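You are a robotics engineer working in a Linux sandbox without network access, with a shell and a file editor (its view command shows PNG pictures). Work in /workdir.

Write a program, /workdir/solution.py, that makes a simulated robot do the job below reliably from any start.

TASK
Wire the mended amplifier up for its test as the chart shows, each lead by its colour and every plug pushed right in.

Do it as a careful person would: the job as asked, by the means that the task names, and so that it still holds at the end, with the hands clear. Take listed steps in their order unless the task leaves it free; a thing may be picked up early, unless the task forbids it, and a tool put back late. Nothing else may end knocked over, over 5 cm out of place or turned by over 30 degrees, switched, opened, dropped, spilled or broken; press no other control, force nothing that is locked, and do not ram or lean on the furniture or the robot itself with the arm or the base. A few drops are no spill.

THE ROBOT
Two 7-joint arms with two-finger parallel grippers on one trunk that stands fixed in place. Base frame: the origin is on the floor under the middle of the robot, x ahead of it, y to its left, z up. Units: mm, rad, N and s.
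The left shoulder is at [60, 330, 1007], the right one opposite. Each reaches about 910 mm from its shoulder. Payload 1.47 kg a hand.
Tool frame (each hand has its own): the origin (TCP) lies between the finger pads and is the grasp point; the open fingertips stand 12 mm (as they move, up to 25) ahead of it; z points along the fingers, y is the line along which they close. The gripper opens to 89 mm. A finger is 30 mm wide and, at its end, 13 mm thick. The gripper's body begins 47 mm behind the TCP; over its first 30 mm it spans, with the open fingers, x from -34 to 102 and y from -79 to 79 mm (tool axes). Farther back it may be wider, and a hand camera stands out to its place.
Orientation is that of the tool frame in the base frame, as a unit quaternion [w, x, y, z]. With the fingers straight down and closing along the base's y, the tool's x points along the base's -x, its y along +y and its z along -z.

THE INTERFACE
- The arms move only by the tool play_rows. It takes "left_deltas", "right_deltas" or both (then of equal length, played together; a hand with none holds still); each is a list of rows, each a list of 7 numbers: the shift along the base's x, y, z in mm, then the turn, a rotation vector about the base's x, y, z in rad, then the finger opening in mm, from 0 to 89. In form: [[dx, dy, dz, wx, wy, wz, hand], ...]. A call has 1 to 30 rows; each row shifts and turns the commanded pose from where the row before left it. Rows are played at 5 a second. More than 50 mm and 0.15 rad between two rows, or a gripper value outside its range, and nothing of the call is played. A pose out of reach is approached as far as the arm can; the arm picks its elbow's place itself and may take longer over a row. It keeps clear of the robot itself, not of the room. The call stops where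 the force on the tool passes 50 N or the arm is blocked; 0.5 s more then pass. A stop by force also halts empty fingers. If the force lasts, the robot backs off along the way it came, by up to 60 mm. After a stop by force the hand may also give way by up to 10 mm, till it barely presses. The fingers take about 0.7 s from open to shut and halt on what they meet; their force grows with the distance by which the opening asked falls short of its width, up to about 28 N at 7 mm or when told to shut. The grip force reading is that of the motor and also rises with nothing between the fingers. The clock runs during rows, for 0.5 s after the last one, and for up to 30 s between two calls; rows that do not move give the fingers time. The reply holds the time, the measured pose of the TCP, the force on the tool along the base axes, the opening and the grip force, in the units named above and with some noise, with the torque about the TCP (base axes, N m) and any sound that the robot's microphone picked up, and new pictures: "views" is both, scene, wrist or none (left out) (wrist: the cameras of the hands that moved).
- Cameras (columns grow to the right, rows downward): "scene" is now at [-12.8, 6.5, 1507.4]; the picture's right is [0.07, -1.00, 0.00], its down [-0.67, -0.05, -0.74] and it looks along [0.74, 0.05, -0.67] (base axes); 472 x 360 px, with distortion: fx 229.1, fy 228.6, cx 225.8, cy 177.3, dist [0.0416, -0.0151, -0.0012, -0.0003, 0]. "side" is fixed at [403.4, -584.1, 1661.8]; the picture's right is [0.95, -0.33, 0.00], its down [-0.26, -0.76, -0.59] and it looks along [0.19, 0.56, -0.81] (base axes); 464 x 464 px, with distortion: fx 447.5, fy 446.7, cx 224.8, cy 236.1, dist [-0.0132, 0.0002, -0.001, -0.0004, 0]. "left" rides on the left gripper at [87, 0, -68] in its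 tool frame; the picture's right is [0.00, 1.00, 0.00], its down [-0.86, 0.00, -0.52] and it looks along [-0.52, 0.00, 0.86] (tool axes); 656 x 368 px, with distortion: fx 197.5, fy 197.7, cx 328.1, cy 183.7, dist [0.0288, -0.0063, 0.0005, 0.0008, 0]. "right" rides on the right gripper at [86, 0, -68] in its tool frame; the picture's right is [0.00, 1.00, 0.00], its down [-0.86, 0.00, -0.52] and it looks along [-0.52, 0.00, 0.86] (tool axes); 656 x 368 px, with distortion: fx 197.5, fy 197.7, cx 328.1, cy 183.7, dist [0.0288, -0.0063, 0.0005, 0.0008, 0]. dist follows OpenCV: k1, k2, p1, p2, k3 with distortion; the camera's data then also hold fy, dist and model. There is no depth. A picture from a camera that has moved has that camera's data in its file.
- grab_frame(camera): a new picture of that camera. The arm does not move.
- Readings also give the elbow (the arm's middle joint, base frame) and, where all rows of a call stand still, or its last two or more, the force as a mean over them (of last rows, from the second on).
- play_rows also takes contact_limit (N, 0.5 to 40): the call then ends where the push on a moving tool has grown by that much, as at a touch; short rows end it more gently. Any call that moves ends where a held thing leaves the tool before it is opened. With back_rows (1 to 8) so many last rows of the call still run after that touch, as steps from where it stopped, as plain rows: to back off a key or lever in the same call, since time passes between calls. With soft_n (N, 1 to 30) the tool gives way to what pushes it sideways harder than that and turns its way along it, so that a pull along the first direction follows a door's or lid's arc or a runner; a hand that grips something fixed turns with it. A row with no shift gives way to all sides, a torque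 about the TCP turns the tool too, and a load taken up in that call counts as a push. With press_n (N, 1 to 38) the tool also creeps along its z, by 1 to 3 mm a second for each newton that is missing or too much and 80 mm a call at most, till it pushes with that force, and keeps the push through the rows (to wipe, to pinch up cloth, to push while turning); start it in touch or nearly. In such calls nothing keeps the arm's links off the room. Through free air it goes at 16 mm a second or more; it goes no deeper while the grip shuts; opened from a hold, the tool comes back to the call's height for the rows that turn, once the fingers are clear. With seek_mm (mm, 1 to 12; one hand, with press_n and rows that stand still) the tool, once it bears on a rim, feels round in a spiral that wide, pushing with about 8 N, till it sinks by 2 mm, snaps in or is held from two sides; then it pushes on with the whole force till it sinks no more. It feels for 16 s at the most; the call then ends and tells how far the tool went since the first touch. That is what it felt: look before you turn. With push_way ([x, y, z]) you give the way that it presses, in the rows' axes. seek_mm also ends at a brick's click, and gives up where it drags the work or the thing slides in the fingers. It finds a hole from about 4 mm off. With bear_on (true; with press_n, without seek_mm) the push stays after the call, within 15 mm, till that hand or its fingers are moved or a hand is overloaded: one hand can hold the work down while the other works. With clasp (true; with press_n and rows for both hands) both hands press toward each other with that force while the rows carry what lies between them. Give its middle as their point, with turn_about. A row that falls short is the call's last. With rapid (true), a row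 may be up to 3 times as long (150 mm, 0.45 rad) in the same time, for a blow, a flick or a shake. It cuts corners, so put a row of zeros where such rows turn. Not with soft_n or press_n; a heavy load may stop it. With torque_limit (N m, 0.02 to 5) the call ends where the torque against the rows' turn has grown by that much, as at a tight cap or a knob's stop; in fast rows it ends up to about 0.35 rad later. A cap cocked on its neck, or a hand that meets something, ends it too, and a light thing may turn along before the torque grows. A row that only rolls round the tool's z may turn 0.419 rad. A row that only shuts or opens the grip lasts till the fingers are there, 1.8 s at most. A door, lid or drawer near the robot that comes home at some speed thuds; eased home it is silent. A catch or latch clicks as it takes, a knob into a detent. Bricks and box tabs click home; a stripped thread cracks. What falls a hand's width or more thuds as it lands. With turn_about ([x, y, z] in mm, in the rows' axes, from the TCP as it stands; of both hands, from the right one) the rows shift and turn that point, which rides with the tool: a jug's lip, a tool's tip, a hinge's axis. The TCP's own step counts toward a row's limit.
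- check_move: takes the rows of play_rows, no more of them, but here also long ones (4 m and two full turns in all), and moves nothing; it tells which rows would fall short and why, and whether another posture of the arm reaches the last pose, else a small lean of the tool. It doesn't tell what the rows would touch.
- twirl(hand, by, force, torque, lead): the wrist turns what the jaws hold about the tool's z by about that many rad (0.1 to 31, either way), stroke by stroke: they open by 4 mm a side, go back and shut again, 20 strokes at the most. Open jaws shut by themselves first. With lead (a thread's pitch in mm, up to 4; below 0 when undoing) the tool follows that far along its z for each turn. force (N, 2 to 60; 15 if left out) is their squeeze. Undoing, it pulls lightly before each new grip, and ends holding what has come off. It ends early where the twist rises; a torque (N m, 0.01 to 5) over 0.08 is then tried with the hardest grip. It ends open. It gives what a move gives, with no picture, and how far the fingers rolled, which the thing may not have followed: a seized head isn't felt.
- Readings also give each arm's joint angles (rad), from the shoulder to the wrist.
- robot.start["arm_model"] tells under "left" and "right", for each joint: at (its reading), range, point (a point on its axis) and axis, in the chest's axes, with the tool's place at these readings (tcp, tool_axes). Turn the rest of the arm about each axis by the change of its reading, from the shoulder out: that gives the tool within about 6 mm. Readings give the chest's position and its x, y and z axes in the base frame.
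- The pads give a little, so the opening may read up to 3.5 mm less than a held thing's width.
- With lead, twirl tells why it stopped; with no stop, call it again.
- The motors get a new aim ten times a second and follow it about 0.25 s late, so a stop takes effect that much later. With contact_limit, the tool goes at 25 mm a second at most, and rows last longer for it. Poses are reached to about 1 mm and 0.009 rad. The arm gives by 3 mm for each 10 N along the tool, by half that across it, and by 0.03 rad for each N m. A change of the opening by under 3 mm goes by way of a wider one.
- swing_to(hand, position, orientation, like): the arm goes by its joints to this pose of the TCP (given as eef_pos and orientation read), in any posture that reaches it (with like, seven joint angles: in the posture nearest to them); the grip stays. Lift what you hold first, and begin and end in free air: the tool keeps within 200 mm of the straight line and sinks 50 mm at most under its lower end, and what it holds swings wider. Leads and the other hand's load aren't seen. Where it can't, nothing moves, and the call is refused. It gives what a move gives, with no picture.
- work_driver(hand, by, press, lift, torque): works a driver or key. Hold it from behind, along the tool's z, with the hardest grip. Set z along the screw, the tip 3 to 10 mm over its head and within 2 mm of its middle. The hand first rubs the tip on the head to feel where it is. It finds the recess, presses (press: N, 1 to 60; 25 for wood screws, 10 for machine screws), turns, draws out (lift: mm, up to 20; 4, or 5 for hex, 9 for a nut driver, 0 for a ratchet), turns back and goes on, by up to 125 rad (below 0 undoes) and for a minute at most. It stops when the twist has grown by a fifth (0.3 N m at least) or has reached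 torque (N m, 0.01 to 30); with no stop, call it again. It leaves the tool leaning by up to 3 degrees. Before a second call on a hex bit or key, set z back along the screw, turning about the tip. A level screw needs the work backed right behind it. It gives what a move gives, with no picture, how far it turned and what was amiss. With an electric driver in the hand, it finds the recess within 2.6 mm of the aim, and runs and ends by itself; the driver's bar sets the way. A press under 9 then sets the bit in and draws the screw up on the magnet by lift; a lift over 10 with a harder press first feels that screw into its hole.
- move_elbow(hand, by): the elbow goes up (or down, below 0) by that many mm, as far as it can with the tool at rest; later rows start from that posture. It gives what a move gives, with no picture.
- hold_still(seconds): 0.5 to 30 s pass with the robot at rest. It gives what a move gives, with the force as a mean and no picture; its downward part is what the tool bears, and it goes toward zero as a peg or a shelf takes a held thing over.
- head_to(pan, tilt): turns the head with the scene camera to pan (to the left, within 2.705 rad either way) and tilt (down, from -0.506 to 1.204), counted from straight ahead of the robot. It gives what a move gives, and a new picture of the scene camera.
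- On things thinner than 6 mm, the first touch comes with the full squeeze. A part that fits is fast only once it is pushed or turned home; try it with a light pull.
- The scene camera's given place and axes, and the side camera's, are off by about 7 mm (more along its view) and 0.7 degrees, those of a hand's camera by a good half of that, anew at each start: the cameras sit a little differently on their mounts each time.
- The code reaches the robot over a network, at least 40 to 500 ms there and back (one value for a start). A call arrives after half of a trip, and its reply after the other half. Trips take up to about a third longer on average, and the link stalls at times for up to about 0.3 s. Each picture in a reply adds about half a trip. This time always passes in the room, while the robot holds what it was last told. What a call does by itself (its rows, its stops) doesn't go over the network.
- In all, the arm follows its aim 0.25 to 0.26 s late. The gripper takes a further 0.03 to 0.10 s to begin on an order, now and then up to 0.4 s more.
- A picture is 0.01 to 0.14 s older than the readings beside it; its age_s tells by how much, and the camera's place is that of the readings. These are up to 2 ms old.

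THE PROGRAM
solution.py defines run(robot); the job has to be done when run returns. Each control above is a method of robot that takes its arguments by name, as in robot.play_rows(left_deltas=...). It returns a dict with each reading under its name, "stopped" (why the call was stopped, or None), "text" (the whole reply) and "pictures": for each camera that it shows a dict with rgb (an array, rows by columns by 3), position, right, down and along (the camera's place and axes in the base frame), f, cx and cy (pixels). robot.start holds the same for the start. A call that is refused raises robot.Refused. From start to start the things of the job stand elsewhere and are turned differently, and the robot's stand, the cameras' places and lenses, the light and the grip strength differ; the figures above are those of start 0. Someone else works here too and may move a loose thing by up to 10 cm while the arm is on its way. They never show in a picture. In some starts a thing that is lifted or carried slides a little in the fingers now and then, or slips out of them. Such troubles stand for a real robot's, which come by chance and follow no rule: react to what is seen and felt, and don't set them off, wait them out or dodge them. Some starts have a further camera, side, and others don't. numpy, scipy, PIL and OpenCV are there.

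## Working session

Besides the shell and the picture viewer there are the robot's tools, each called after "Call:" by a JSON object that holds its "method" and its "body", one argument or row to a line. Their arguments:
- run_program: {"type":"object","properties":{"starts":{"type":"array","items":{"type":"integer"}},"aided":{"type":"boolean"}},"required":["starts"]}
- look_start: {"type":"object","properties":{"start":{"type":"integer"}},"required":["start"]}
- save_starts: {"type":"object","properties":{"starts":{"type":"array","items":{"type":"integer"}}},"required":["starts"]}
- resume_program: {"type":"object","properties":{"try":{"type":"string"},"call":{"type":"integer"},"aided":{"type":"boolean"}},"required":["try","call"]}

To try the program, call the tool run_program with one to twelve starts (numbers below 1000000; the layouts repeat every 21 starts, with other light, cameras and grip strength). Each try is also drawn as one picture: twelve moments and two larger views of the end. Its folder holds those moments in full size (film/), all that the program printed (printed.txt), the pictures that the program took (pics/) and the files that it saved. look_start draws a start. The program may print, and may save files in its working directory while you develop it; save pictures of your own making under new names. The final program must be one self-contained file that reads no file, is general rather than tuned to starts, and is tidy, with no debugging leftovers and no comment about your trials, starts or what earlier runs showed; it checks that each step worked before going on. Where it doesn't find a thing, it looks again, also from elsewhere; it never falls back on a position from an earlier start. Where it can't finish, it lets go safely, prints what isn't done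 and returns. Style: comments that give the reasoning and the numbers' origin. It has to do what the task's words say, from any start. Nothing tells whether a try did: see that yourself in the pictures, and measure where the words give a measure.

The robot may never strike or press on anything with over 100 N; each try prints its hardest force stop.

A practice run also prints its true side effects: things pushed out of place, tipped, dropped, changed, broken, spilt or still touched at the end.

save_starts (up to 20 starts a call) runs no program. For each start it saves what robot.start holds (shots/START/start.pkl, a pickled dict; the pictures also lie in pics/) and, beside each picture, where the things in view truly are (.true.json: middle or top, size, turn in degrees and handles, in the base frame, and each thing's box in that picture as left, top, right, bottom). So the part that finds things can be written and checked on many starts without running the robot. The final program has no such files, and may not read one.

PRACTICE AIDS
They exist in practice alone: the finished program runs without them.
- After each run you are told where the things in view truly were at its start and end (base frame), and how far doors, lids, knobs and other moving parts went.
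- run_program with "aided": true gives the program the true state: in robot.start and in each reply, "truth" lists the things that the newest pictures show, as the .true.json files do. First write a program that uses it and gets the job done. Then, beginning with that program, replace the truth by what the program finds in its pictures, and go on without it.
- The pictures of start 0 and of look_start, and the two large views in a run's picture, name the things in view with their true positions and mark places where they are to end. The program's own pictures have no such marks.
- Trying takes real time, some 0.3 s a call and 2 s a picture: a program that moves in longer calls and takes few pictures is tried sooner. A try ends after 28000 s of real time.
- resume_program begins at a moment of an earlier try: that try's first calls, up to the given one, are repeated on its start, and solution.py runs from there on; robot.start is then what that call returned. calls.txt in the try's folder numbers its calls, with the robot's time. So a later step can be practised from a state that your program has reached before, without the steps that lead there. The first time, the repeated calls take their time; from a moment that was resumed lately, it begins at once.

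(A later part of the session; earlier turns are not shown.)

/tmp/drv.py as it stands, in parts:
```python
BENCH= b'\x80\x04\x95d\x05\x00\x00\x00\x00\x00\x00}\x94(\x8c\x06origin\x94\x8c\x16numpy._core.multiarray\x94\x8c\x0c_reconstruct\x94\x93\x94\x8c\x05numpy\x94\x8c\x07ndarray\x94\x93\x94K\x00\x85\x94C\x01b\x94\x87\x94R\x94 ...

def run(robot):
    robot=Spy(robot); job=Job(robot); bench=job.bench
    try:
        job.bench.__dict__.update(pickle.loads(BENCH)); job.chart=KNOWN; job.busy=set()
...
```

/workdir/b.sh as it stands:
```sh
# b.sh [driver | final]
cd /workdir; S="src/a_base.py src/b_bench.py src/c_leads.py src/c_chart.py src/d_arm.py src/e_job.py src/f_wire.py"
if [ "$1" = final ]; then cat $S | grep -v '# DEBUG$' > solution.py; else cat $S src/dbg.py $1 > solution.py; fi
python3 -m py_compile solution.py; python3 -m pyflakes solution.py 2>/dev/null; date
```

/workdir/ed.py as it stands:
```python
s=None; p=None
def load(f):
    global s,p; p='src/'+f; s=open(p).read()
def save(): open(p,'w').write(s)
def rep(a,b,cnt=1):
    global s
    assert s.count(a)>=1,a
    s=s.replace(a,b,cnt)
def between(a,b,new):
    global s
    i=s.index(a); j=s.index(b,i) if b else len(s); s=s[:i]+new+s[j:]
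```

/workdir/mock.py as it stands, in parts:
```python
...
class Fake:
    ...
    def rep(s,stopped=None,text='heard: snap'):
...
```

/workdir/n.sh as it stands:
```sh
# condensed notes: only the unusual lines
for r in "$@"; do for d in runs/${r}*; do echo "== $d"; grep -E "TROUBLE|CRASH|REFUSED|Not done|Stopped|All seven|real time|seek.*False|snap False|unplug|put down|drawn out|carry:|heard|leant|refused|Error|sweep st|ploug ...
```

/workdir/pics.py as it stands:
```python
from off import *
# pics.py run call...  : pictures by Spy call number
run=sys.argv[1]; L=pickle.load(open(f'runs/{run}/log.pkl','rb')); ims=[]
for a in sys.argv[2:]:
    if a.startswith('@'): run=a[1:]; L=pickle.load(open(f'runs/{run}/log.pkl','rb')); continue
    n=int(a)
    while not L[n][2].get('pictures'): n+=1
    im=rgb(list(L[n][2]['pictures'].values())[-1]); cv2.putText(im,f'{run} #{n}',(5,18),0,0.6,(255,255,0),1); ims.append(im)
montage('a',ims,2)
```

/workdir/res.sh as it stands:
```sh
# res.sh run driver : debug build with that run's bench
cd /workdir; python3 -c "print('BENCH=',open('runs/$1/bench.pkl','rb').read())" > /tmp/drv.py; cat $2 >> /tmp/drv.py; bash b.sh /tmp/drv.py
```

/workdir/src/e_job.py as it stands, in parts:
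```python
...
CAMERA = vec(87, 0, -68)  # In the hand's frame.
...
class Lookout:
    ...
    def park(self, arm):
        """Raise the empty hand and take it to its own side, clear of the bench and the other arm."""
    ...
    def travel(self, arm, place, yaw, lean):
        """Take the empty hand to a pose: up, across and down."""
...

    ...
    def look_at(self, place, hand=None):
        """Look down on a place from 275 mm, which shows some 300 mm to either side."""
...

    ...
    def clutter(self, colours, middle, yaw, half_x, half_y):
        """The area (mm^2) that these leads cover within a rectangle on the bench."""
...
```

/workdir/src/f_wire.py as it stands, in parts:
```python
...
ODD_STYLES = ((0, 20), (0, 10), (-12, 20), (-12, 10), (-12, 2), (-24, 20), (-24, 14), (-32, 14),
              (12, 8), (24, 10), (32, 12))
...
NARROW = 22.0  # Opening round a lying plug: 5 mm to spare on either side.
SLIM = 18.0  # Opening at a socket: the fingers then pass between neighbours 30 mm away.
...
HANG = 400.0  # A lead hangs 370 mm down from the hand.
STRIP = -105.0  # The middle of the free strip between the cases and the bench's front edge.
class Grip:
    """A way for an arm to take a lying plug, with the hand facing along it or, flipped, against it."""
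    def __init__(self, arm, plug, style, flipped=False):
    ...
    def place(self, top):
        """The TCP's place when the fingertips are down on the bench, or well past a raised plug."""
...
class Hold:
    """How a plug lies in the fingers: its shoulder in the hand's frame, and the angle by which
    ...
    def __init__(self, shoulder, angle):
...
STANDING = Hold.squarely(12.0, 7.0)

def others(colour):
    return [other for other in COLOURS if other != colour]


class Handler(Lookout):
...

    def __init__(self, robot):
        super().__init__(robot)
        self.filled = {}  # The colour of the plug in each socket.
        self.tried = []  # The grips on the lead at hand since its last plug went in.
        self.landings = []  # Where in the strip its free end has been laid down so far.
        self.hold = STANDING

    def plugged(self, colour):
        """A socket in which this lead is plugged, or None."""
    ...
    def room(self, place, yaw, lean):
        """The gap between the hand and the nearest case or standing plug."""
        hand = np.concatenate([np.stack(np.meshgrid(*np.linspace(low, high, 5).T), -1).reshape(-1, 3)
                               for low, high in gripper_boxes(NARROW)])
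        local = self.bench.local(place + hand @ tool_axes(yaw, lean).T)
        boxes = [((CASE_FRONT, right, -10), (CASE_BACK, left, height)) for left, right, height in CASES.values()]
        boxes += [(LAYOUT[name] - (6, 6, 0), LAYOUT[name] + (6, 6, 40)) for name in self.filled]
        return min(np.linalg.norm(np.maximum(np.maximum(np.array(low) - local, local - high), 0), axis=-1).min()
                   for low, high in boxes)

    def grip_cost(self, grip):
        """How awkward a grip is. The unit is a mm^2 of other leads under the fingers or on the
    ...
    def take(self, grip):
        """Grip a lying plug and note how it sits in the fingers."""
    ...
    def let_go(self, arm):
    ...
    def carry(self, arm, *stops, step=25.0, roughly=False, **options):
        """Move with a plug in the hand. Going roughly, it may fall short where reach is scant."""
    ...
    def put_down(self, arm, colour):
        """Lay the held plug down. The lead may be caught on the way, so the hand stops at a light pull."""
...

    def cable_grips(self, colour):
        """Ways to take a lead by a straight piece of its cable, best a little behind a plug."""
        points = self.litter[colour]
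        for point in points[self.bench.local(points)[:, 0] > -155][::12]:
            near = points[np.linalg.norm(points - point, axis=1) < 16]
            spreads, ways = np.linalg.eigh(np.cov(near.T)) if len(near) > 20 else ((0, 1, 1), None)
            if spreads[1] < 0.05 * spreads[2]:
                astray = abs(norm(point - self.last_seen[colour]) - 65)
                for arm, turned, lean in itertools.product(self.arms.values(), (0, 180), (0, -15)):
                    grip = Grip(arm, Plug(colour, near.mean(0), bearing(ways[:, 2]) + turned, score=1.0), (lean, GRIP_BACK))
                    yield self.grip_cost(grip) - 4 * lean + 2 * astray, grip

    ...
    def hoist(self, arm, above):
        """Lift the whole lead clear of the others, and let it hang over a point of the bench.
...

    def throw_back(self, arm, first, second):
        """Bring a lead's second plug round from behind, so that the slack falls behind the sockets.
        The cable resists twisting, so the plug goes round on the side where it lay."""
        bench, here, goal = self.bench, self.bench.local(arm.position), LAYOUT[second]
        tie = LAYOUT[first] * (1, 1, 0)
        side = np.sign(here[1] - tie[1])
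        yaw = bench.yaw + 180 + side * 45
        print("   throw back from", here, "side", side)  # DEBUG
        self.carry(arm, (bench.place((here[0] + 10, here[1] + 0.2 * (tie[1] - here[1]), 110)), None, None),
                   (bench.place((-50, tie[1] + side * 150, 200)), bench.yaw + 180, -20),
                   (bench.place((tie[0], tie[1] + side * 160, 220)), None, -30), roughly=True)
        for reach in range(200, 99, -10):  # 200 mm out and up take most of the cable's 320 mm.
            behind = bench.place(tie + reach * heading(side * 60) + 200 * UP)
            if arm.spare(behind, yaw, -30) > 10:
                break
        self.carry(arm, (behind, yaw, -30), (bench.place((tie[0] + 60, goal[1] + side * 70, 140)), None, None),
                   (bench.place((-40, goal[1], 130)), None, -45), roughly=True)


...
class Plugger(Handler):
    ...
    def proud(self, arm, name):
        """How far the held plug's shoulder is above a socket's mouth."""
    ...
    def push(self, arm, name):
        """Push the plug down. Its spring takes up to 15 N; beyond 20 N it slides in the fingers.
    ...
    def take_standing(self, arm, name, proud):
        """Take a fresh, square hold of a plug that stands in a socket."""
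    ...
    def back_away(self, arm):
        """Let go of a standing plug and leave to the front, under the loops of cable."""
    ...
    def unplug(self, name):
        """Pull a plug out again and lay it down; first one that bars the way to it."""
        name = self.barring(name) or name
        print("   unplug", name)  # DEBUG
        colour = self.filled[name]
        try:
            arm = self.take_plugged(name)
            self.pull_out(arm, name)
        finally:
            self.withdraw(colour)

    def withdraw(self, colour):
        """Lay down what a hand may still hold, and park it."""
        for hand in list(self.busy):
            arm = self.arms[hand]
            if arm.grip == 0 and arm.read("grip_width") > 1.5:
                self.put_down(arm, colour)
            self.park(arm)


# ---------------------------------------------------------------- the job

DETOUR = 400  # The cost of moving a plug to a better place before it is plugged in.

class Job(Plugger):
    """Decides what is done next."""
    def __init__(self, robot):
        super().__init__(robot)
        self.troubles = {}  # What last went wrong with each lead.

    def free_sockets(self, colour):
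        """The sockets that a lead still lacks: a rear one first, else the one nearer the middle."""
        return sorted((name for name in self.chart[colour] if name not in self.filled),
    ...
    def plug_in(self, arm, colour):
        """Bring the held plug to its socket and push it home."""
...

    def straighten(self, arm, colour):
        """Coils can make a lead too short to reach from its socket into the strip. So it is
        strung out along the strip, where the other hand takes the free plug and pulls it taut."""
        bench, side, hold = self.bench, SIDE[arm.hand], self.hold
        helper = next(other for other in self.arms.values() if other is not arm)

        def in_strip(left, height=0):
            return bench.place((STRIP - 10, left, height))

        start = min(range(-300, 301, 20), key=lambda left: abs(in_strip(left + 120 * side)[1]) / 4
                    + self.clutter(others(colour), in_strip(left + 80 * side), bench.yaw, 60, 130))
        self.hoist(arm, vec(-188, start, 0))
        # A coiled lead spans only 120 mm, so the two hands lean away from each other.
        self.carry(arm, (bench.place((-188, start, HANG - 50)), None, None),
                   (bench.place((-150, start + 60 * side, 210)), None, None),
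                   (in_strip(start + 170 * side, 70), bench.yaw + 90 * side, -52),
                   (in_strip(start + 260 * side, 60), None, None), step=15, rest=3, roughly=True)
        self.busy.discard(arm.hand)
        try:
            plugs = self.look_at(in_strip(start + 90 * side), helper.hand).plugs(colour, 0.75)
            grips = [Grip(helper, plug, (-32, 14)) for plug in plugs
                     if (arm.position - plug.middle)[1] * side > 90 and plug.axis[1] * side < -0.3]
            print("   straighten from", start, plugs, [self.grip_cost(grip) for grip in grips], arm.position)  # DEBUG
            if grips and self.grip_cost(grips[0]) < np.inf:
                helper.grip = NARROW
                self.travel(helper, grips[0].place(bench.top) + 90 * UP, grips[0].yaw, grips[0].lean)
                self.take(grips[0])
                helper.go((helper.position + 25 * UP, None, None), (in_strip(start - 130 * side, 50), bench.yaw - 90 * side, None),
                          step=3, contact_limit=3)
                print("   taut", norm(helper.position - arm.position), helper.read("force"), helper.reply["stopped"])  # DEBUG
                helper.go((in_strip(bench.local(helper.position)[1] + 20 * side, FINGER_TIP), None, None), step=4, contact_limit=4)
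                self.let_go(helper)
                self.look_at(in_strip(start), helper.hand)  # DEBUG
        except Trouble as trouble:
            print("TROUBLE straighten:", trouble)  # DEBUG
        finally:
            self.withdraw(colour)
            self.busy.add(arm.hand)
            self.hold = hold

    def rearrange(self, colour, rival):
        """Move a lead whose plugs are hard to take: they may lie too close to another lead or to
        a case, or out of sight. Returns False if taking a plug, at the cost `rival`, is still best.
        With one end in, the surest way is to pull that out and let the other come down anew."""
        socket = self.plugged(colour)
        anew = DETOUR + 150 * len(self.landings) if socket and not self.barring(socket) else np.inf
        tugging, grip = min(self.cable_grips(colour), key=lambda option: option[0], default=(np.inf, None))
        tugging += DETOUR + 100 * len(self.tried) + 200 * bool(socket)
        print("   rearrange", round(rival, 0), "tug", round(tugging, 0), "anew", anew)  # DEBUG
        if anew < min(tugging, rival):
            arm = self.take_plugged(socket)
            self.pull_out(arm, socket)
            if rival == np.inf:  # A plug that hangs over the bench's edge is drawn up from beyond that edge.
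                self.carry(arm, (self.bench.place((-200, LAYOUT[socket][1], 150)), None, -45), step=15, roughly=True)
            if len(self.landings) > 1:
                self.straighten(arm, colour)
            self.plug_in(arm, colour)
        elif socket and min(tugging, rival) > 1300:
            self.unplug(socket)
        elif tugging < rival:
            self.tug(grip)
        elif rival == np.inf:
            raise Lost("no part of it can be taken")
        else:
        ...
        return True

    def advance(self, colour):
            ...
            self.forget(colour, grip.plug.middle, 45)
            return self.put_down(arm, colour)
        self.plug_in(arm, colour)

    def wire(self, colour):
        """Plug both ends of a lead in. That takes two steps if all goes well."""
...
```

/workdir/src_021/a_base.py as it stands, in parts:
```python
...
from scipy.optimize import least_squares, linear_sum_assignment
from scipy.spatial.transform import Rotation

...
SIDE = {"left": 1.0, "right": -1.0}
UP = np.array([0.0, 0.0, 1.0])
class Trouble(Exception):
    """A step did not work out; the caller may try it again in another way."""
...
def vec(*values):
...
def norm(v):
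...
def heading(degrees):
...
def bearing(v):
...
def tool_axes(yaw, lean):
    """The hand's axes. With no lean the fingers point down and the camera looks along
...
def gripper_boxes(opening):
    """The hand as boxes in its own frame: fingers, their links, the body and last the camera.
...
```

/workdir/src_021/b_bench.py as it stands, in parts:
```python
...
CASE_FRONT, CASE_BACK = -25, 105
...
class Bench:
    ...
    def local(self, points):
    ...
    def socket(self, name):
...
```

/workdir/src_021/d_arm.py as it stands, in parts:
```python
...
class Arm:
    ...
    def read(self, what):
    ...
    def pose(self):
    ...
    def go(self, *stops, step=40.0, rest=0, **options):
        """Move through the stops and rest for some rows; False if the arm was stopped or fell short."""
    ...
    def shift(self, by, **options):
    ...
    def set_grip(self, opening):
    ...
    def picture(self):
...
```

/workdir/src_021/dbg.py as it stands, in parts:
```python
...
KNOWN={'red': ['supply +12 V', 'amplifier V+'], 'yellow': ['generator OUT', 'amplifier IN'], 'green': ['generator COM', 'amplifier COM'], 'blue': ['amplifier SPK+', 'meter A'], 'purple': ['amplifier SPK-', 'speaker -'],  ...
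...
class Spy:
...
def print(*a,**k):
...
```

```bash
cd /workdir; sed 's/ \+/ /g' runs/025_start8/notes.txt | cut -c1-290; python3 pics.py 025_start8 $(grep grab runs/025_start8/calls.log | sed 's/^#\([0-9]*\).*/\1/')
```

```text
#6 ['heard: pop']
#11 -30 [555.3 188.8 786.9] [(578,46,747.4 y-57 d0 s0.91)]
#12 (-32, 14) False gap 45 cost 29.0 every row is in reach
#12 (-32, 14) True gap 99 cost inf 
#12 (-24, 20) False gap 29 cost 9.0 
#12 (-24, 20) True gap 86 cost inf 
#13 (-12, 20) False gap 9 cost 0.0 every row is in reach
#14 (-12, 20) True gap 62 cost 0.0 every row is in reach
#14 (0, 20) False gap 13 cost 0.0 
#14 (0, 20) True gap 34 cost 0.0 
#17 -15 [555.3 258.8 781.9] [(580,110,747.4 y-54 d0 s0.92)]
#17 (-32, 14) False gap 25 cost inf 
#17 (-32, 14) True gap 79 cost inf 
#17 (-24, 20) False gap 4 cost 42.0 
#17 (-24, 20) True gap 60 cost inf 
#18 (-12, 20) False gap 2 cost 20.0 every row is in reach
#19 (-12, 20) True gap 41 cost 20.0 every row is in reach
#19 (0, 20) False gap 2 cost 15.0 
#19 (0, 20) True gap 18 cost 15.0 
#22 0 [555.2 328.8 776.9] [(583,172,747.4 y-56 d0 s0.92)]
#22 (-32, 14) False gap 14 cost inf 
#22 (-32, 14) True gap 72 cost inf 
#22 (-24, 20) False gap 0 cost 75.0 
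#22 (-24, 20) True gap 52 cost inf 
#22 (-12, 20) False gap 1 cost inf 
#22 (-12, 20) True gap 32 cost inf 
#22 (0, 20) False gap 3 cost inf 
#22 (0, 20) True gap 14 cost inf 
#22 real time 128
```

View /workdir/v/a.png

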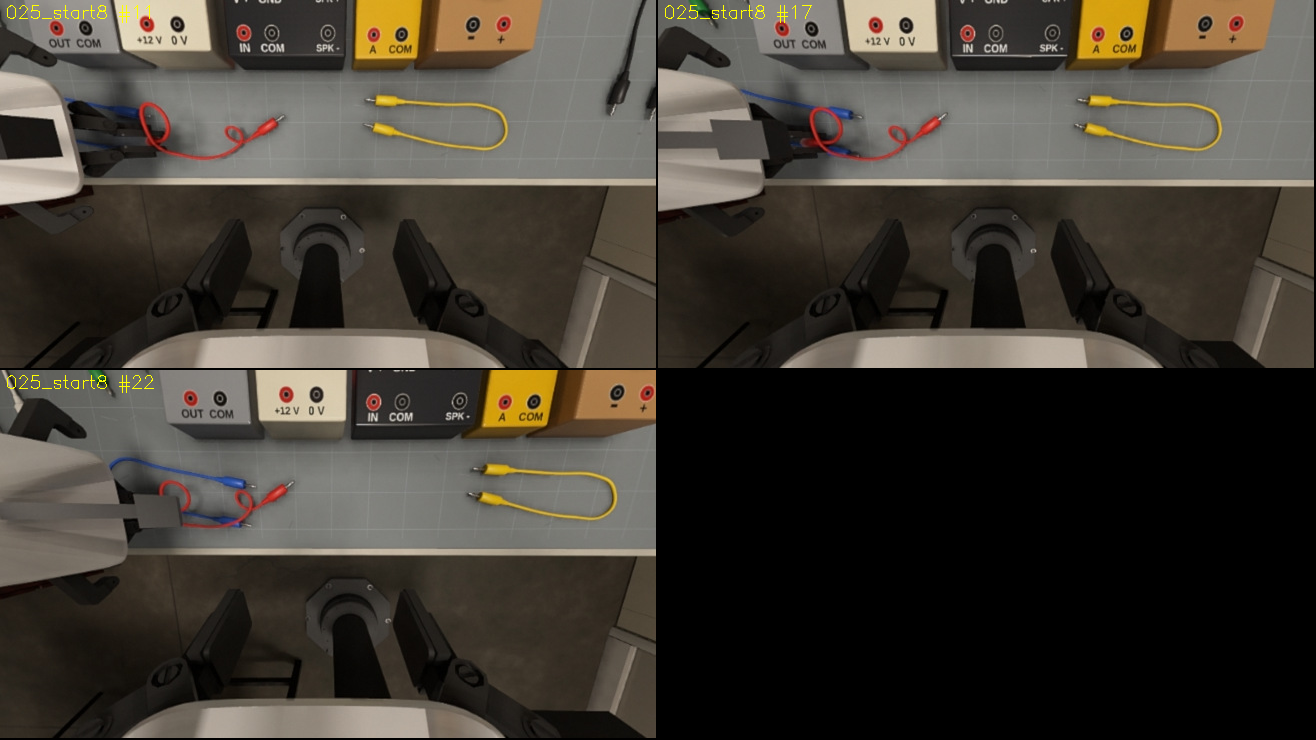

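```bash
cd /workdir && cat > e5.py <<'EOF'
from ed import *
load('f_wire.py')
rep('''def others(colour):''','''def hand_points(place, yaw, lean):
    """Points all over the hand, with its fingers nearly shut."""
    boxes = [np.stack(np.meshgrid(*np.linspace(low, high, 5).T), -1) for low, high in gripper_boxes(NARROW)]
    return place + np.reshape(boxes, (-1, 3)) @ tool_axes(yaw, lean).T


def others(colour):''')
between('''        hand = np.concatenate([np.stack(np.meshgrid''','''        boxes = [((CASE_FRONT''','''        local = self.bench.local(hand_points(place, yaw, lean))
''')
between('''    def straighten(self, arm, colour):''','''    def rearrange(self''','')
rep('''    def throw_back(self, arm, first, second):''','''    def straighten(self, arm, colour):
        """Coils can make a lead too short to reach from its socket into the strip. So it is strung
        out along the strip, where the other hand takes the free plug and pulls the lead taut."""
        bench, side, hold = self.bench, SIDE[arm.hand], self.hold
        helper = next(other for other in self.arms.values() if other is not arm)

        def in_strip(left, height=0):
            return bench.place((STRIP - 10, left, height))

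        start = min(range(-300, 301, 20), key=lambda left: abs(in_strip(left + 120 * side)[1]) / 4
                    + self.clutter(others(colour), in_strip(left + 70 * side), bench.yaw, 60, 130))
        self.hoist(arm, vec(-165, start, 0))
        # A coiled lead spans only 140 mm, so the hand leans away to make room for the other one.
        self.carry(arm, (bench.place((-165, start, HANG - 50)), None, None),
                   (in_strip(start + 50 * side, 200), bench.yaw + 90 * side, -32),
                   (in_strip(start + 150 * side, 45), None, None),
                   (in_strip(start + 250 * side, 45), None, None), step=15, rest=2, roughly=True)
        self.busy.discard(arm.hand)
        try:
            plugs = self.look_at(in_strip(start + 50 * side), helper.hand).plugs(colour, 0.75)
            print("   straighten from", start, plugs, arm.position)  # DEBUG
            self.pull_taut(self.grip_beside(arm, helper, plugs), in_strip(start - 140 * side, 50))
            self.look_at(in_strip(start), helper.hand)  # DEBUG
        except Trouble as trouble:
            print("TROUBLE straighten:", trouble)  # DEBUG
            self.troubles[colour] = str(trouble)
        finally:
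            self.withdraw(colour)
            self.busy.add(arm.hand)
            self.hold = hold

    def grip_beside(self, arm, helper, plugs):
        """The helper's grip on one of these plugs that keeps it farthest from the other hand."""
        taken = hand_points(arm.position, arm.yaw, arm.lean)
        grips = [Grip(helper, *way) for way in itertools.product(plugs, ODD_STYLES, (False, True))]
        gap, grip = max(((cdist(taken, hand_points(grip.place(self.bench.top), grip.yaw, grip.lean)).min(), grip)
                         for grip in grips if self.grip_cost(grip) < 200), key=lambda option: option[0], default=(0, None))
        print("   gap", gap, grip and (grip.style, grip.yaw))  # DEBUG
        if gap < 25:
            raise Trouble("there is no room for the second hand")
        return grip

    def pull_taut(self, grip, toward):
        """Take a plug and draw it away until its lead pulls back; coils give way at about 2 N."""
        arm = grip.arm
        arm.grip = NARROW
        self.travel(arm, grip.place(self.bench.top) + 90 * UP, grip.yaw, grip.lean)
        self.take(grip)
        back = heading(bearing(arm.position - toward))
        arm.go((arm.position + 25 * UP, None, None), (toward, None, None), step=3, contact_limit=4)
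        print("   taut", arm.position, arm.read("force"), arm.reply["stopped"])  # DEBUG
        arm.shift(20 * back - 25 * UP, step=4, contact_limit=4)
        self.let_go(arm)

    def throw_back(self, arm, first, second):''')
# withdraw and troubles belong to the Handler
between('''    def withdraw(self, colour):''','''

# ---------------------------------------------------------------- the job''','')
rep('''    def cable_grips(self, colour):''','''    def withdraw(self, colour):
        """Lay down what a hand may still hold, and park it."""
        for hand in list(self.busy):
            arm = self.arms[hand]
            if arm.grip == 0 and arm.read("grip_width") > 1.5:
                self.put_down(arm, colour)
            self.park(arm)

    def cable_grips(self, colour):''')
rep('''    def __init__(self, robot):
        super().__init__(robot)
        self.troubles = {}  # What last went wrong with each lead.

''','')
rep('''        self.hold = STANDING

    def plugged''','''        self.troubles = {}  # What last went wrong with each lead.
        self.hold = STANDING

    def plugged''')
rep('''            self.withdraw(colour)



# ---''','''            self.withdraw(colour)


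# ---''')
save()
load('a_base.py')
rep('from scipy.spatial.transform','from scipy.spatial.distance import cdist\nfrom scipy.spatial.transform')
save()
EOF
python3 e5.py && bash b.sh && python3 mock.py 6 0.3 && grep -c straighten /tmp/mock/notes.txt; bash res.sh 023_start8 src/t_res.py
```

```text
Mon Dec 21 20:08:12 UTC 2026
55
1
43
#1688    DONE generator COM
#1690 check: bare [] popped False
#1690 All seven leads are plugged in as the chart shows.
#1690 real time 90
calls 1509 time 90
1
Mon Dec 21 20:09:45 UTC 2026
```

Call:
{"method": "resume_program", "body": {
  "try": "023_start8",
  "call": 53,
  "aided": true
}}

```text
start 8: the program ran to its end; ended at 404 s after 84 calls; force stops 0; side effects: none; picture: runs/026_start8/film.png
truly, at the start (base frame, mm): red test lead middle [587.0, -76.0, 751.0]; red plug middle [617.0, -26.0, 748.0], turned 176.0 degrees; red plug middle [565.0, -23.0, 748.0], turned 176.0 degrees; black test lead middle [714.0, -438.0, 745.0]; black plug middle [609.0, -402.0, 748.0], turned -95.0 degrees; black plug middle [604.0, -454.0, 748.0], turned -95.0 degrees; yellow test lead middle [577.0, -209.0, 745.0]; yellow plug middle [610.0, -103.0, 748.0], turned 176.0 degrees; yellow plug middle [558.0, -100.0, 748.0], turned 176.0 degrees; green test lead middle [819.0, 404.0, 745.0]; green plug middle [712.0, 375.0, 748.0], turned -61.0 degrees; green plug middle [737.0, 330.0, 748.0], turned -61.0 degrees; blue test lead middle [587.0, 330.0, 745.0]; blue plug middle [542.0, 230.0, 748.0], turned -11.0 degrees; blue plug middle [593.0, 220.0, 748.0], turned -11.0 degrees; white test lead middle [753.0, 534.0, 745.0]
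truly, at the end (base frame, mm): red test lead middle [740.0, 110.0, 822.0]; red plug middle [670.0, 145.0, 804.0], turned 49.0 degrees; red plug middle [715.0, 55.0, 790.0], turned -89.0 degrees; black test lead middle [714.0, -438.0, 745.0]; black plug middle [609.0, -402.0, 748.0], turned -95.0 degrees; black plug middle [604.0, -454.0, 748.0], turned -95.0 degrees; yellow test lead middle [579.0, -205.0, 745.0]; yellow plug middle [610.0, -103.0, 748.0], turned 176.0 degrees; yellow plug middle [577.0, -94.0, 748.0], turned 168.0 degrees; green test lead middle [819.0, 404.0, 745.0]; green plug middle [712.0, 375.0, 748.0], turned -61.0 degrees; green plug middle [737.0, 330.0, 748.0], turned -61.0 degrees; blue test lead middle [587.0, 330.0, 745.0]; blue plug middle [542.0, 230.0, 748.0], turned -11.0 degrees; blue plug middle [593.0, 220.0, 748.0], turned -11.0 degrees; white test lead middle [753.0, 534.0, 745.0]
```

```bash
cd /workdir; sed 's/ \+/ /g' runs/026_start8/notes.txt | cut -c1-190; python3 pics.py 026_start8 $(grep grab runs/026_start8/calls.log | sed 's/^#\([0-9]*\).*/\1/' | sed -n '2,5p')
```

```text
#2 rearrange inf tug inf anew 700
#8 ['heard: pop']
#17 straighten from -40 [(576,75,747.4 y-58 d0 s0.90)] [555.3 218.8 786.9]
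#17 gap 84.26252101177295 ((-12, 2), np.float64(481.6522321435319))
#21 take: past 5.2 width 11.3 shoulder [ 2.1 0. 22.3] angle -168.3
#24 taut [ 555.5 -156.6 794.3] [0.7, 2.8, -0.1] stopped in row 24 (right hand): the force on the tool changed by as much as was asked; the commanded pose now lies on the row's line, as far a
#31 trail at [-143. 155. 0.]
#40 gauge 2.3 F [0.4 0.6 0.5]
#44 entry: off [0.2 1. 3.3] left 13.4 F [-0.1 1.6 1. ]
#45 seek: [-0.8 0.8 -0.1] True
#48 push: snap True proud -0.2 F 2.6 w 11.7 [-7.5 4. 11.7] -0.1* [-5. 3.5 14.6] -0.2*
#51 DONE amplifier V+
#55 red look [-108. 120.] [(564,139,747.4 y120 d0 s0.96)]
#55 cost -45.20281716804289 (8.0, 20.0)
#57 red look [-106.6 130.6] [(564,139,747.4 y119 d0 s0.96)]
#57 left takes (564,139,747.4 y119 d0 s0.96) cost -45 style (8.0, 20.0) yaw 119
#61 measured (563,140,751.9 y119 d18 s0.97) low -1.3
#61 now cost -48 style (8.0, 20.0) yaw 119
#64 take: past 10.7 width 11.4 shoulder [-19. -0. 19.2] angle 18.5
#64 throw back from [-105.5 127.7 26.4] side 1.0
#70 gauge 0.2 F [-0.5 -1.3 1.4]
#74 entry: off [ 0.3 -1. 2.7] left 6.4 F [-1.2 -1. 2.9]
#77 push: snap True proud 0.0 F 0.6 w 11.4 [-8.5 1.7 13.6] -0.0* [-4.9 2. 13.9] -0.1*
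#80 DONE supply +12 V
#84 real time 252
```

View /workdir/v/a.png

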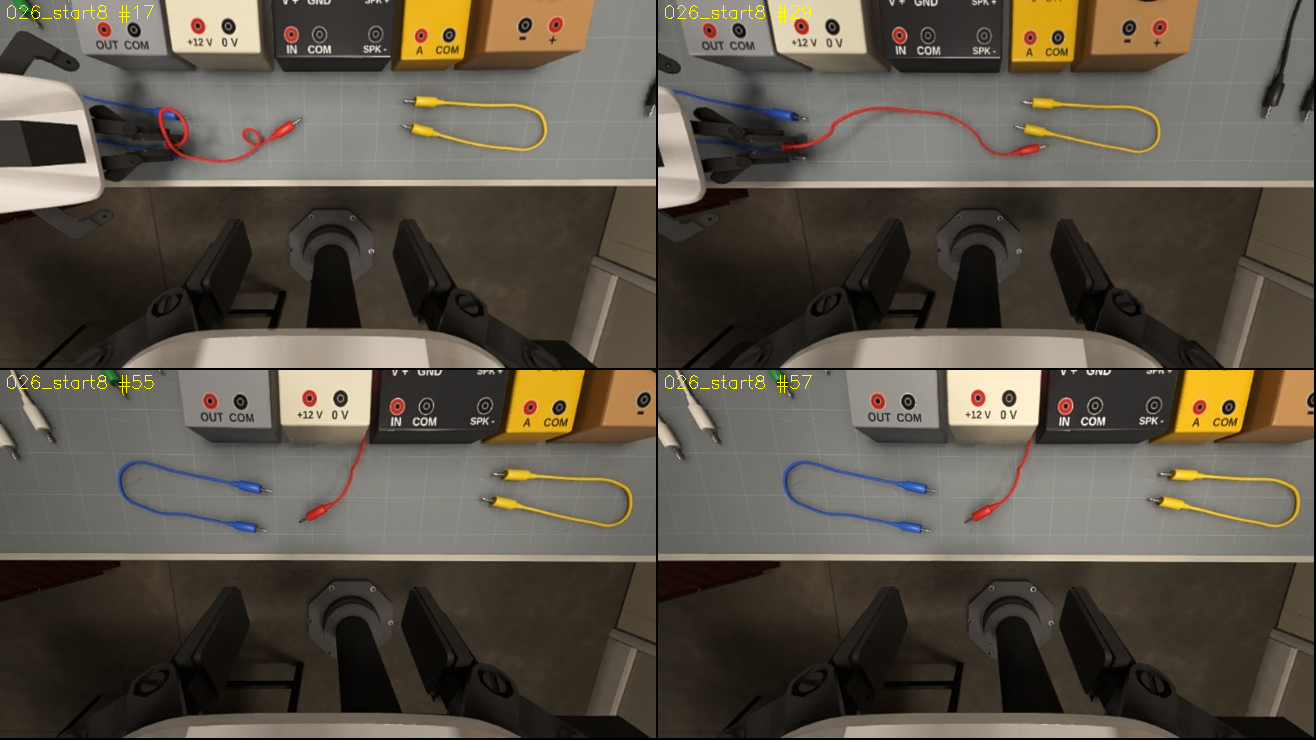

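```bash
cd /workdir && cat > e6.py <<'EOF'
from ed import *
load('f_wire.py')
between('''    def grip_beside(self''','''    def pull_taut''','''    def grip_beside(self, arm, helper, plugs):
        """The helper's grip on one of these plugs: well clear of the other hand, and then a deep one."""
        taken, options = hand_points(arm.position, arm.yaw, arm.lean), []
        for way in itertools.product(plugs, ODD_STYLES, (False, True)):
            grip = Grip(helper, *way)
            gap = cdist(taken, hand_points(grip.place(self.bench.top), grip.yaw, grip.lean)).min()
            if gap > 25 and self.grip_cost(grip) < 200:
                options.append((min(gap, 55) + grip.style[1], grip))
        print("   beside", sorted((round(o[0]), o[1].style) for o in options)[-2:])  # DEBUG
        if not options:
            raise Trouble("there is no room for the second hand")
        return max(options, key=lambda option: option[0])[1]

''')
rep('''    def straighten(self, arm, colour):''','''    def coiled(self, colour):
        """Whether a loose lead lies within 105 mm of a plug; folded double it spans 150 mm or more."""
        spans = np.linalg.norm(self.litter[colour] - self.last_seen[colour], axis=1)
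        print("   far share", round(np.sum((105 < spans) & (spans < 220)) / max(np.sum(spans < 220), 1), 2))  # DEBUG
        return np.sum((105 < spans) & (spans < 220)) < 0.1 * np.sum(spans < 220)

    def straighten(self, arm, colour):''')
rep('''            return self.put_down(arm, colour)
        self.plug_in(arm, colour)''','''            return self.put_down(arm, colour)
        if len(free) == 2 and self.coiled(colour):
            self.straighten(arm, colour)
        self.plug_in(arm, colour)''')
save()
EOF
python3 e6.py && cat > src/t_res3.py <<'EOF'

def run(robot):
    robot=Spy(robot); job=Job(robot); bench=job.bench
    try:
        job.bench.__dict__.update(pickle.loads(BENCH)); job.chart=KNOWN; job.busy=set()
        arm,helper=job.arms['left'],job.arms['right']; arm.grip=0.0; name='amplifier V+'
        arm.picture()
        s=bench.socket(name)
        for yaw,lean,d in ((90,-0,0),):
            pass
        # the other hand looks from the right and behind
        look=lambda yaw,lean,dist: (s+10*UP-dist*(tool_axes(yaw,lean)@vec(-0.52,0,0.86))-tool_axes(yaw,lean)@CAMERA,yaw,lean)
        job.travel(helper,*look(90,35,210)); helper.picture()
        arm.set_grip(SLIM); helper.picture(); arm.picture()
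        z0=arm.pose[0][2]
        job.take_standing(arm,name,4.8); arm.snapped=False; print('regrip',job.proud(arm,name)); job.push(arm,name); helper.picture()
        job.back_away(arm); helper.picture()
    except Exception:
        import traceback; print('CRASH', traceback.format_exc())
    robot.save()
EOF
bash res.sh 022_start45 src/t_res3.py; sed 's/ \+/ /g' runs/022_start45/notes.txt | sed -n '14,34p' | cut -c1-150
```

```text
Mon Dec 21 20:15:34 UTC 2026
#30 take: past 5.0 width 11.7 shoulder [-19.6 0. 25. ] angle 8.1
#30 trail at [-143. -65. 0.]
#38 gauge 0.8 F [-0.4 -0.5 0.8]
#42 entry: off [-0.2 0.2 3.4] left 14.9 F [-0.6 -0.4 1.3]
#43 seek: [ 3.3 -0.3 6.9] False
#47 push: snap False proud 4.8 F 1.9 w 11.7 [-9.5 3.1 15.4] 5.9 [-9.4 2.9 19. ] 5.1 [-7.3 2.4 18.5] 5.1
#53 gauge 1.0 F [-0.2 1. 0.5]
#58 entry: off [ 0.5 -0.1 2.9] left 6.7 F [-1. 0.6 2.8]
#61 push: snap False proud 3.3 F -0.2 w 11.8 [-8.6 4.1 16. ] 3.4 [-8. 4.1 20. ] 3.2
#67 gauge 0.8 F [-0.5 -0.2 -0.3]
#72 entry: off [-0.4 -0.3 2.6] left 6.9 F [-1.1 -0.2 3.6]
#75 push: snap False proud 3.3 F 0.7 w 11.8 [-7.7 2.9 15.1] 3.3 [-4.9 2.2 18.8] 2.9
#81 gauge 0.8 F [-0.3 -0.8 0.8]
#86 entry: off [0.8 0. 2.3] left 13.0 F [-0.2 -0.2 0.4]
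#87 seek: [-0.9 -0.3 0.9] True
#90 push: snap True proud 0.1 F -0.6 w 11.9 [-6.2 2.4 10.5] 0.9* [-6.3 2.4 15.8] 0.1*
#93 DONE amplifier V+
#97 red look [-108. -30.] [(571,-9,747.2 y-69 d0 s0.97)]
#97 left takes (571,-9,747.2 y-69 d0 s0.97) cost -65 style (8.0, 20.0) yaw -69
#101 measured (571,-10,748.1 y-69 d-1 s0.97) low 0.7
#101 now cost -65 style (8.0, 20.0) yaw -69
```

Call:
{"method": "resume_program", "body": {
  "try": "022_start45",
  "call": 47,
  "aided": true
}}

```text
start 45: the program ran to its end; ended at 164 s after 16 calls; force stops 0; side effects: none; picture: runs/027_start45/film.png
truly, at the start (base frame, mm): red test lead middle [600.0, -21.0, 745.0]; red plug middle [598.0, 91.0, 748.0], turned -143.0 degrees; red plug middle [556.0, 60.0, 748.0], turned -143.0 degrees; black test lead middle [747.0, -320.0, 745.0]; black plug middle [638.0, -334.0, 748.0], turned -72.0 degrees; black plug middle [655.0, -382.0, 748.0], turned -66.0 degrees; yellow test lead middle [508.0, -171.0, 743.0]; yellow plug middle [587.0, -94.0, 748.0], turned 148.0 degrees; yellow plug middle [543.0, -66.0, 748.0], turned 148.0 degrees; green test lead middle [759.0, 396.0, 745.0]; green plug middle [648.0, 403.0, 748.0], turned -80.0 degrees; green plug middle [657.0, 352.0, 748.0], turned -80.0 degrees; blue test lead middle [523.0, 289.0, 744.0]; blue plug middle [525.0, 179.0, 748.0], turned 14.0 degrees; blue plug middle [575.0, 192.0, 748.0], turned 14.0 degrees; white test lead middle [702.0, 491.0, 745.0]
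truly, at the end (base frame, mm): red test lead middle [654.0, 111.0, 791.0]; red plug middle [553.0, 14.0, 748.0], turned -14.0 degrees; red plug middle [716.0, 105.0, 796.0], turned -91.0 degrees; black test lead middle [747.0, -320.0, 745.0]; black plug middle [638.0, -334.0, 748.0], turned -72.0 degrees; black plug middle [655.0, -382.0, 748.0], turned -66.0 degrees; yellow test lead middle [508.0, -171.0, 743.0]; yellow plug middle [586.0, -94.0, 748.0], turned 148.0 degrees; yellow plug middle [544.0, -67.0, 748.0], turned 148.0 degrees; green test lead middle [759.0, 396.0, 745.0]; green plug middle [648.0, 403.0, 748.0], turned -80.0 degrees; green plug middle [657.0, 352.0, 748.0], turned -80.0 degrees; blue test lead middle [523.0, 289.0, 744.0]; blue plug middle [525.0, 179.0, 748.0], turned 14.0 degrees; blue plug middle [575.0, 192.0, 748.0], turned 14.0 degrees; white test lead middle [702.0, 491.0, 745.0]
```

```bash
cd /workdir; sed 's/ \+/ /g' runs/027_start45/notes.txt | cut -c1-190; python3 pics.py 027_start45 $(grep grab runs/027_start45/calls.log | sed 's/^#\([0-9]*\).*/\1/')
```

```text
#9 regrip 6.8631316080162605
#11 push: snap False proud 6.0 F 5.5 w 11.6 [-10.2 3.6 22.9] 6.1
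#16 real time 33
```

View /workdir/v/a.png

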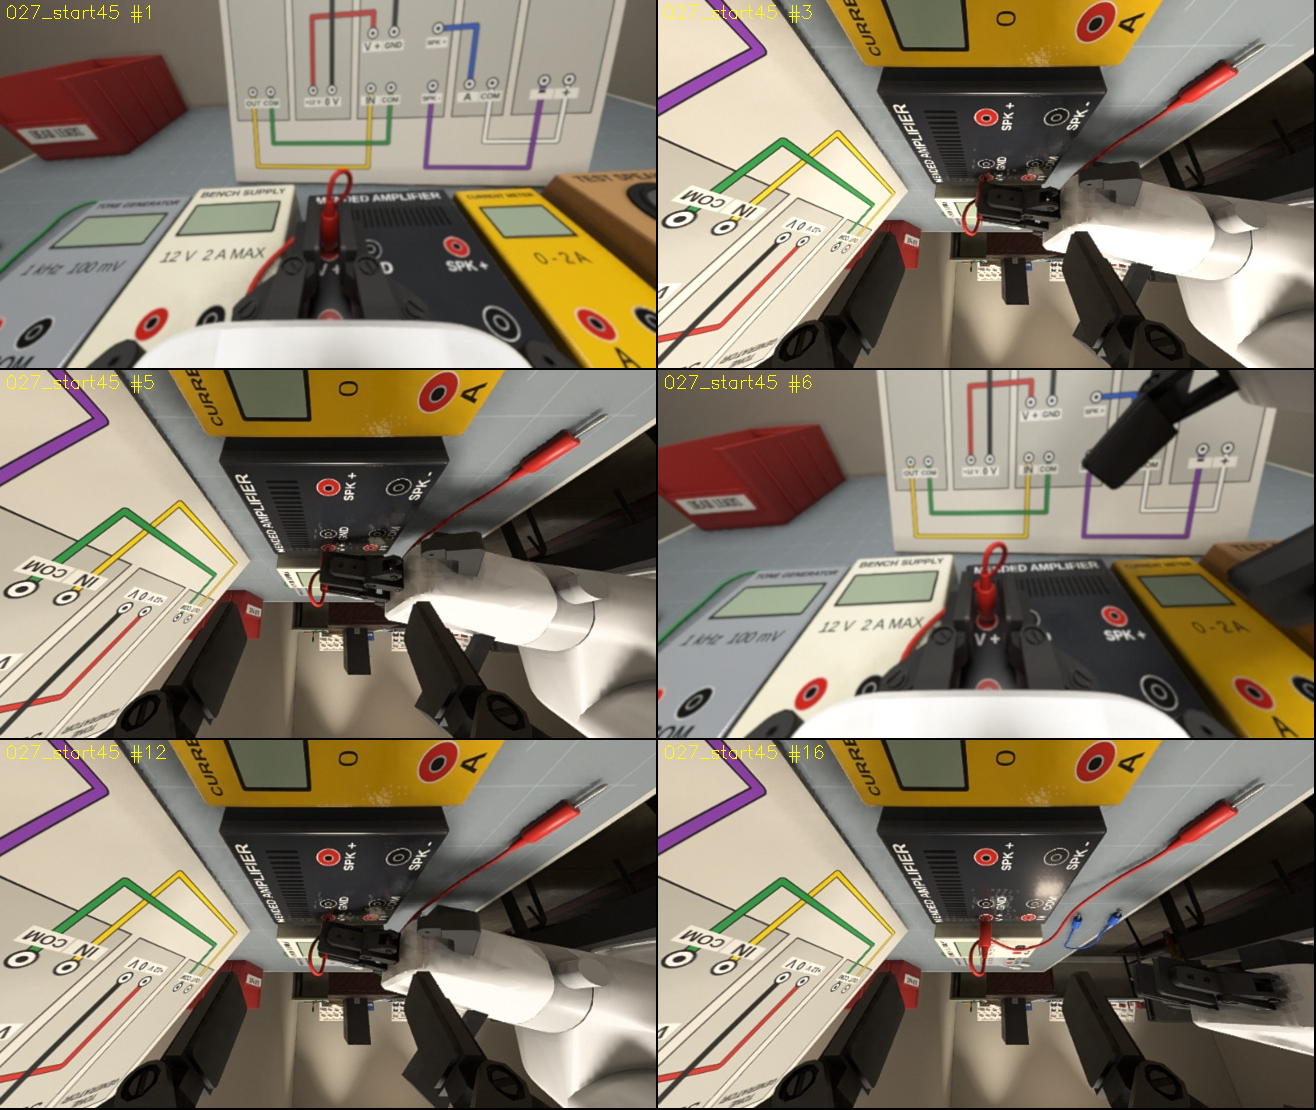

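```bash
cd /workdir && python3 - <<'EOF'
import glob,re,collections
S=collections.defaultdict(list); N=collections.Counter()
for f in sorted(glob.glob('runs/02[012]_start*/notes.txt')):
    if re.search('start(8|29|50)/',f): continue
    cur=[]
    for l in open(f):
        m=re.search(r'push: snap (\w+) proud ([-\d.]+)',l)
        if m: cur.append(m.group(2)+'*'*(m.group(1)=='True'))
        m=re.search(r'DONE (.*)',l)
        if m:
            N[m.group(1)]+=1
            if len(cur)>1: S[m.group(1)].append('/'.join(cur[:-1]))
            cur=[]
for k in N: print(k,N[k],S[k])
EOF
cat > src/t_res3.py <<'EOF'

def run(robot):
    robot=Spy(robot); job=Job(robot); bench=job.bench
    try:
        job.bench.__dict__.update(pickle.loads(BENCH)); job.chart=KNOWN; job.busy=set()
        arm,helper=job.arms['left'],job.arms['right']; arm.grip=0.0; name='amplifier V+'
        arm.set_grip(SLIM); arm.shift(8*UP,rest=2); print(arm.set_grip(0.0)); z=arm.pose[0][2]
        job.hold=Hold(arm.pose[1].T@(bench.socket(name)+4.8*UP-arm.pose[0]),arm.lean+90)
        arm.snapped=False; print('regrip',job.proud(arm,name)); job.push(arm,name); print(z-arm.pose[0][2])
        job.back_away(arm)
    except Exception:
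        import traceback; print('CRASH', traceback.format_exc())
    robot.save()
EOF
bash res.sh 022_start45 src/t_res3.py
```

```text
amplifier V+ 21 ['2.6', '2.0', '4.8/3.3/3.3']
supply +12 V 21 []
amplifier SPK+ 21 []
meter A 21 ['1.3*', '1.7*']
amplifier GND 22 ['1.5*']
supply 0 V 21 ['4.7', '3.8', '2.6/2.0']
amplifier IN 21 ['3.0', '2.2']
generator OUT 21 ['4.7']
amplifier SPK- 22 []
speaker - 21 []
amplifier COM 21 ['1.9/3.1']
generator COM 21 []
meter COM 21 ['2.9/1.9', '5.6/3.1/1.9/2.3', '3.0']
speaker + 21 []
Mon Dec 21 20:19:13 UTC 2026
```

Call:
{"method": "resume_program", "body": {
  "try": "022_start45",
  "call": 47,
  "aided": true
}}

```text
start 45: the program ran to its end; ended at 159 s after 10 calls; force stops 0; side effects: none; picture: runs/028_start45/film.png
truly, at the start (base frame, mm): red test lead middle [600.0, -21.0, 745.0]; red plug middle [598.0, 91.0, 748.0], turned -143.0 degrees; red plug middle [556.0, 60.0, 748.0], turned -143.0 degrees; black test lead middle [747.0, -320.0, 745.0]; black plug middle [638.0, -334.0, 748.0], turned -72.0 degrees; black plug middle [655.0, -382.0, 748.0], turned -66.0 degrees; yellow test lead middle [508.0, -171.0, 743.0]; yellow plug middle [587.0, -94.0, 748.0], turned 148.0 degrees; yellow plug middle [543.0, -66.0, 748.0], turned 148.0 degrees; green test lead middle [759.0, 396.0, 745.0]; green plug middle [648.0, 403.0, 748.0], turned -80.0 degrees; green plug middle [657.0, 352.0, 748.0], turned -80.0 degrees; blue test lead middle [523.0, 289.0, 744.0]; blue plug middle [525.0, 179.0, 748.0], turned 14.0 degrees; blue plug middle [575.0, 192.0, 748.0], turned 14.0 degrees; white test lead middle [702.0, 491.0, 745.0]
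truly, at the end (base frame, mm): red test lead middle [653.0, 111.0, 791.0]; red plug middle [553.0, 13.0, 748.0], turned -11.0 degrees; red plug middle [716.0, 105.0, 795.0], turned -91.0 degrees; black test lead middle [747.0, -320.0, 745.0]; black plug middle [638.0, -334.0, 748.0], turned -72.0 degrees; black plug middle [655.0, -382.0, 748.0], turned -66.0 degrees; yellow test lead middle [508.0, -171.0, 743.0]; yellow plug middle [586.0, -94.0, 748.0], turned 148.0 degrees; yellow plug middle [544.0, -67.0, 748.0], turned 148.0 degrees; green test lead middle [759.0, 396.0, 745.0]; green plug middle [648.0, 403.0, 748.0], turned -80.0 degrees; green plug middle [657.0, 352.0, 748.0], turned -80.0 degrees; blue test lead middle [523.0, 289.0, 744.0]; blue plug middle [525.0, 179.0, 748.0], turned 14.0 degrees; blue plug middle [575.0, 192.0, 748.0], turned 14.0 degrees; white test lead middle [702.0, 491.0, 745.0]
```

```bash
cd /workdir; sed 's/ \+/ /g' runs/028_start45/notes.txt | cut -c1-190
```

```text
#3 11.5
#3 regrip 4.800050911495191
#7 push: snap False proud 2.9 F 2.8 w 11.5 [-7.5 5. 14.4] 3.4 [-4.9 4.3 16.1] 3.3 [-6.9 4.3 21.3] 3.0
#7 2.1000000000000227
#10 real time 15
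```

```bash
cd /workdir && bash b.sh && sed -i 's/|rearrange|pop|/|rearrange|straighten|taut|/' n.sh && sed -i 's/seek\.\*False|//' n.sh && cat > chk.py <<'EOF'
# chk.py run : truth at the end against the sockets
import sys,glob,re,os
for d in sorted(glob.glob(f'runs/{sys.argv[1]}*')): print(d, sorted(os.listdir(d))); break
EOF
python3 chk.py 022; head -c 600 runs/022_start40/printed.txt
```

```text
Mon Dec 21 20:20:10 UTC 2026
runs/022_start40 ['bench.pkl', 'calls.log', 'calls.txt', 'film', 'film.png', 'log.pkl', 'notes.txt', 'pics', 'printed.txt', 'solution.py']
```

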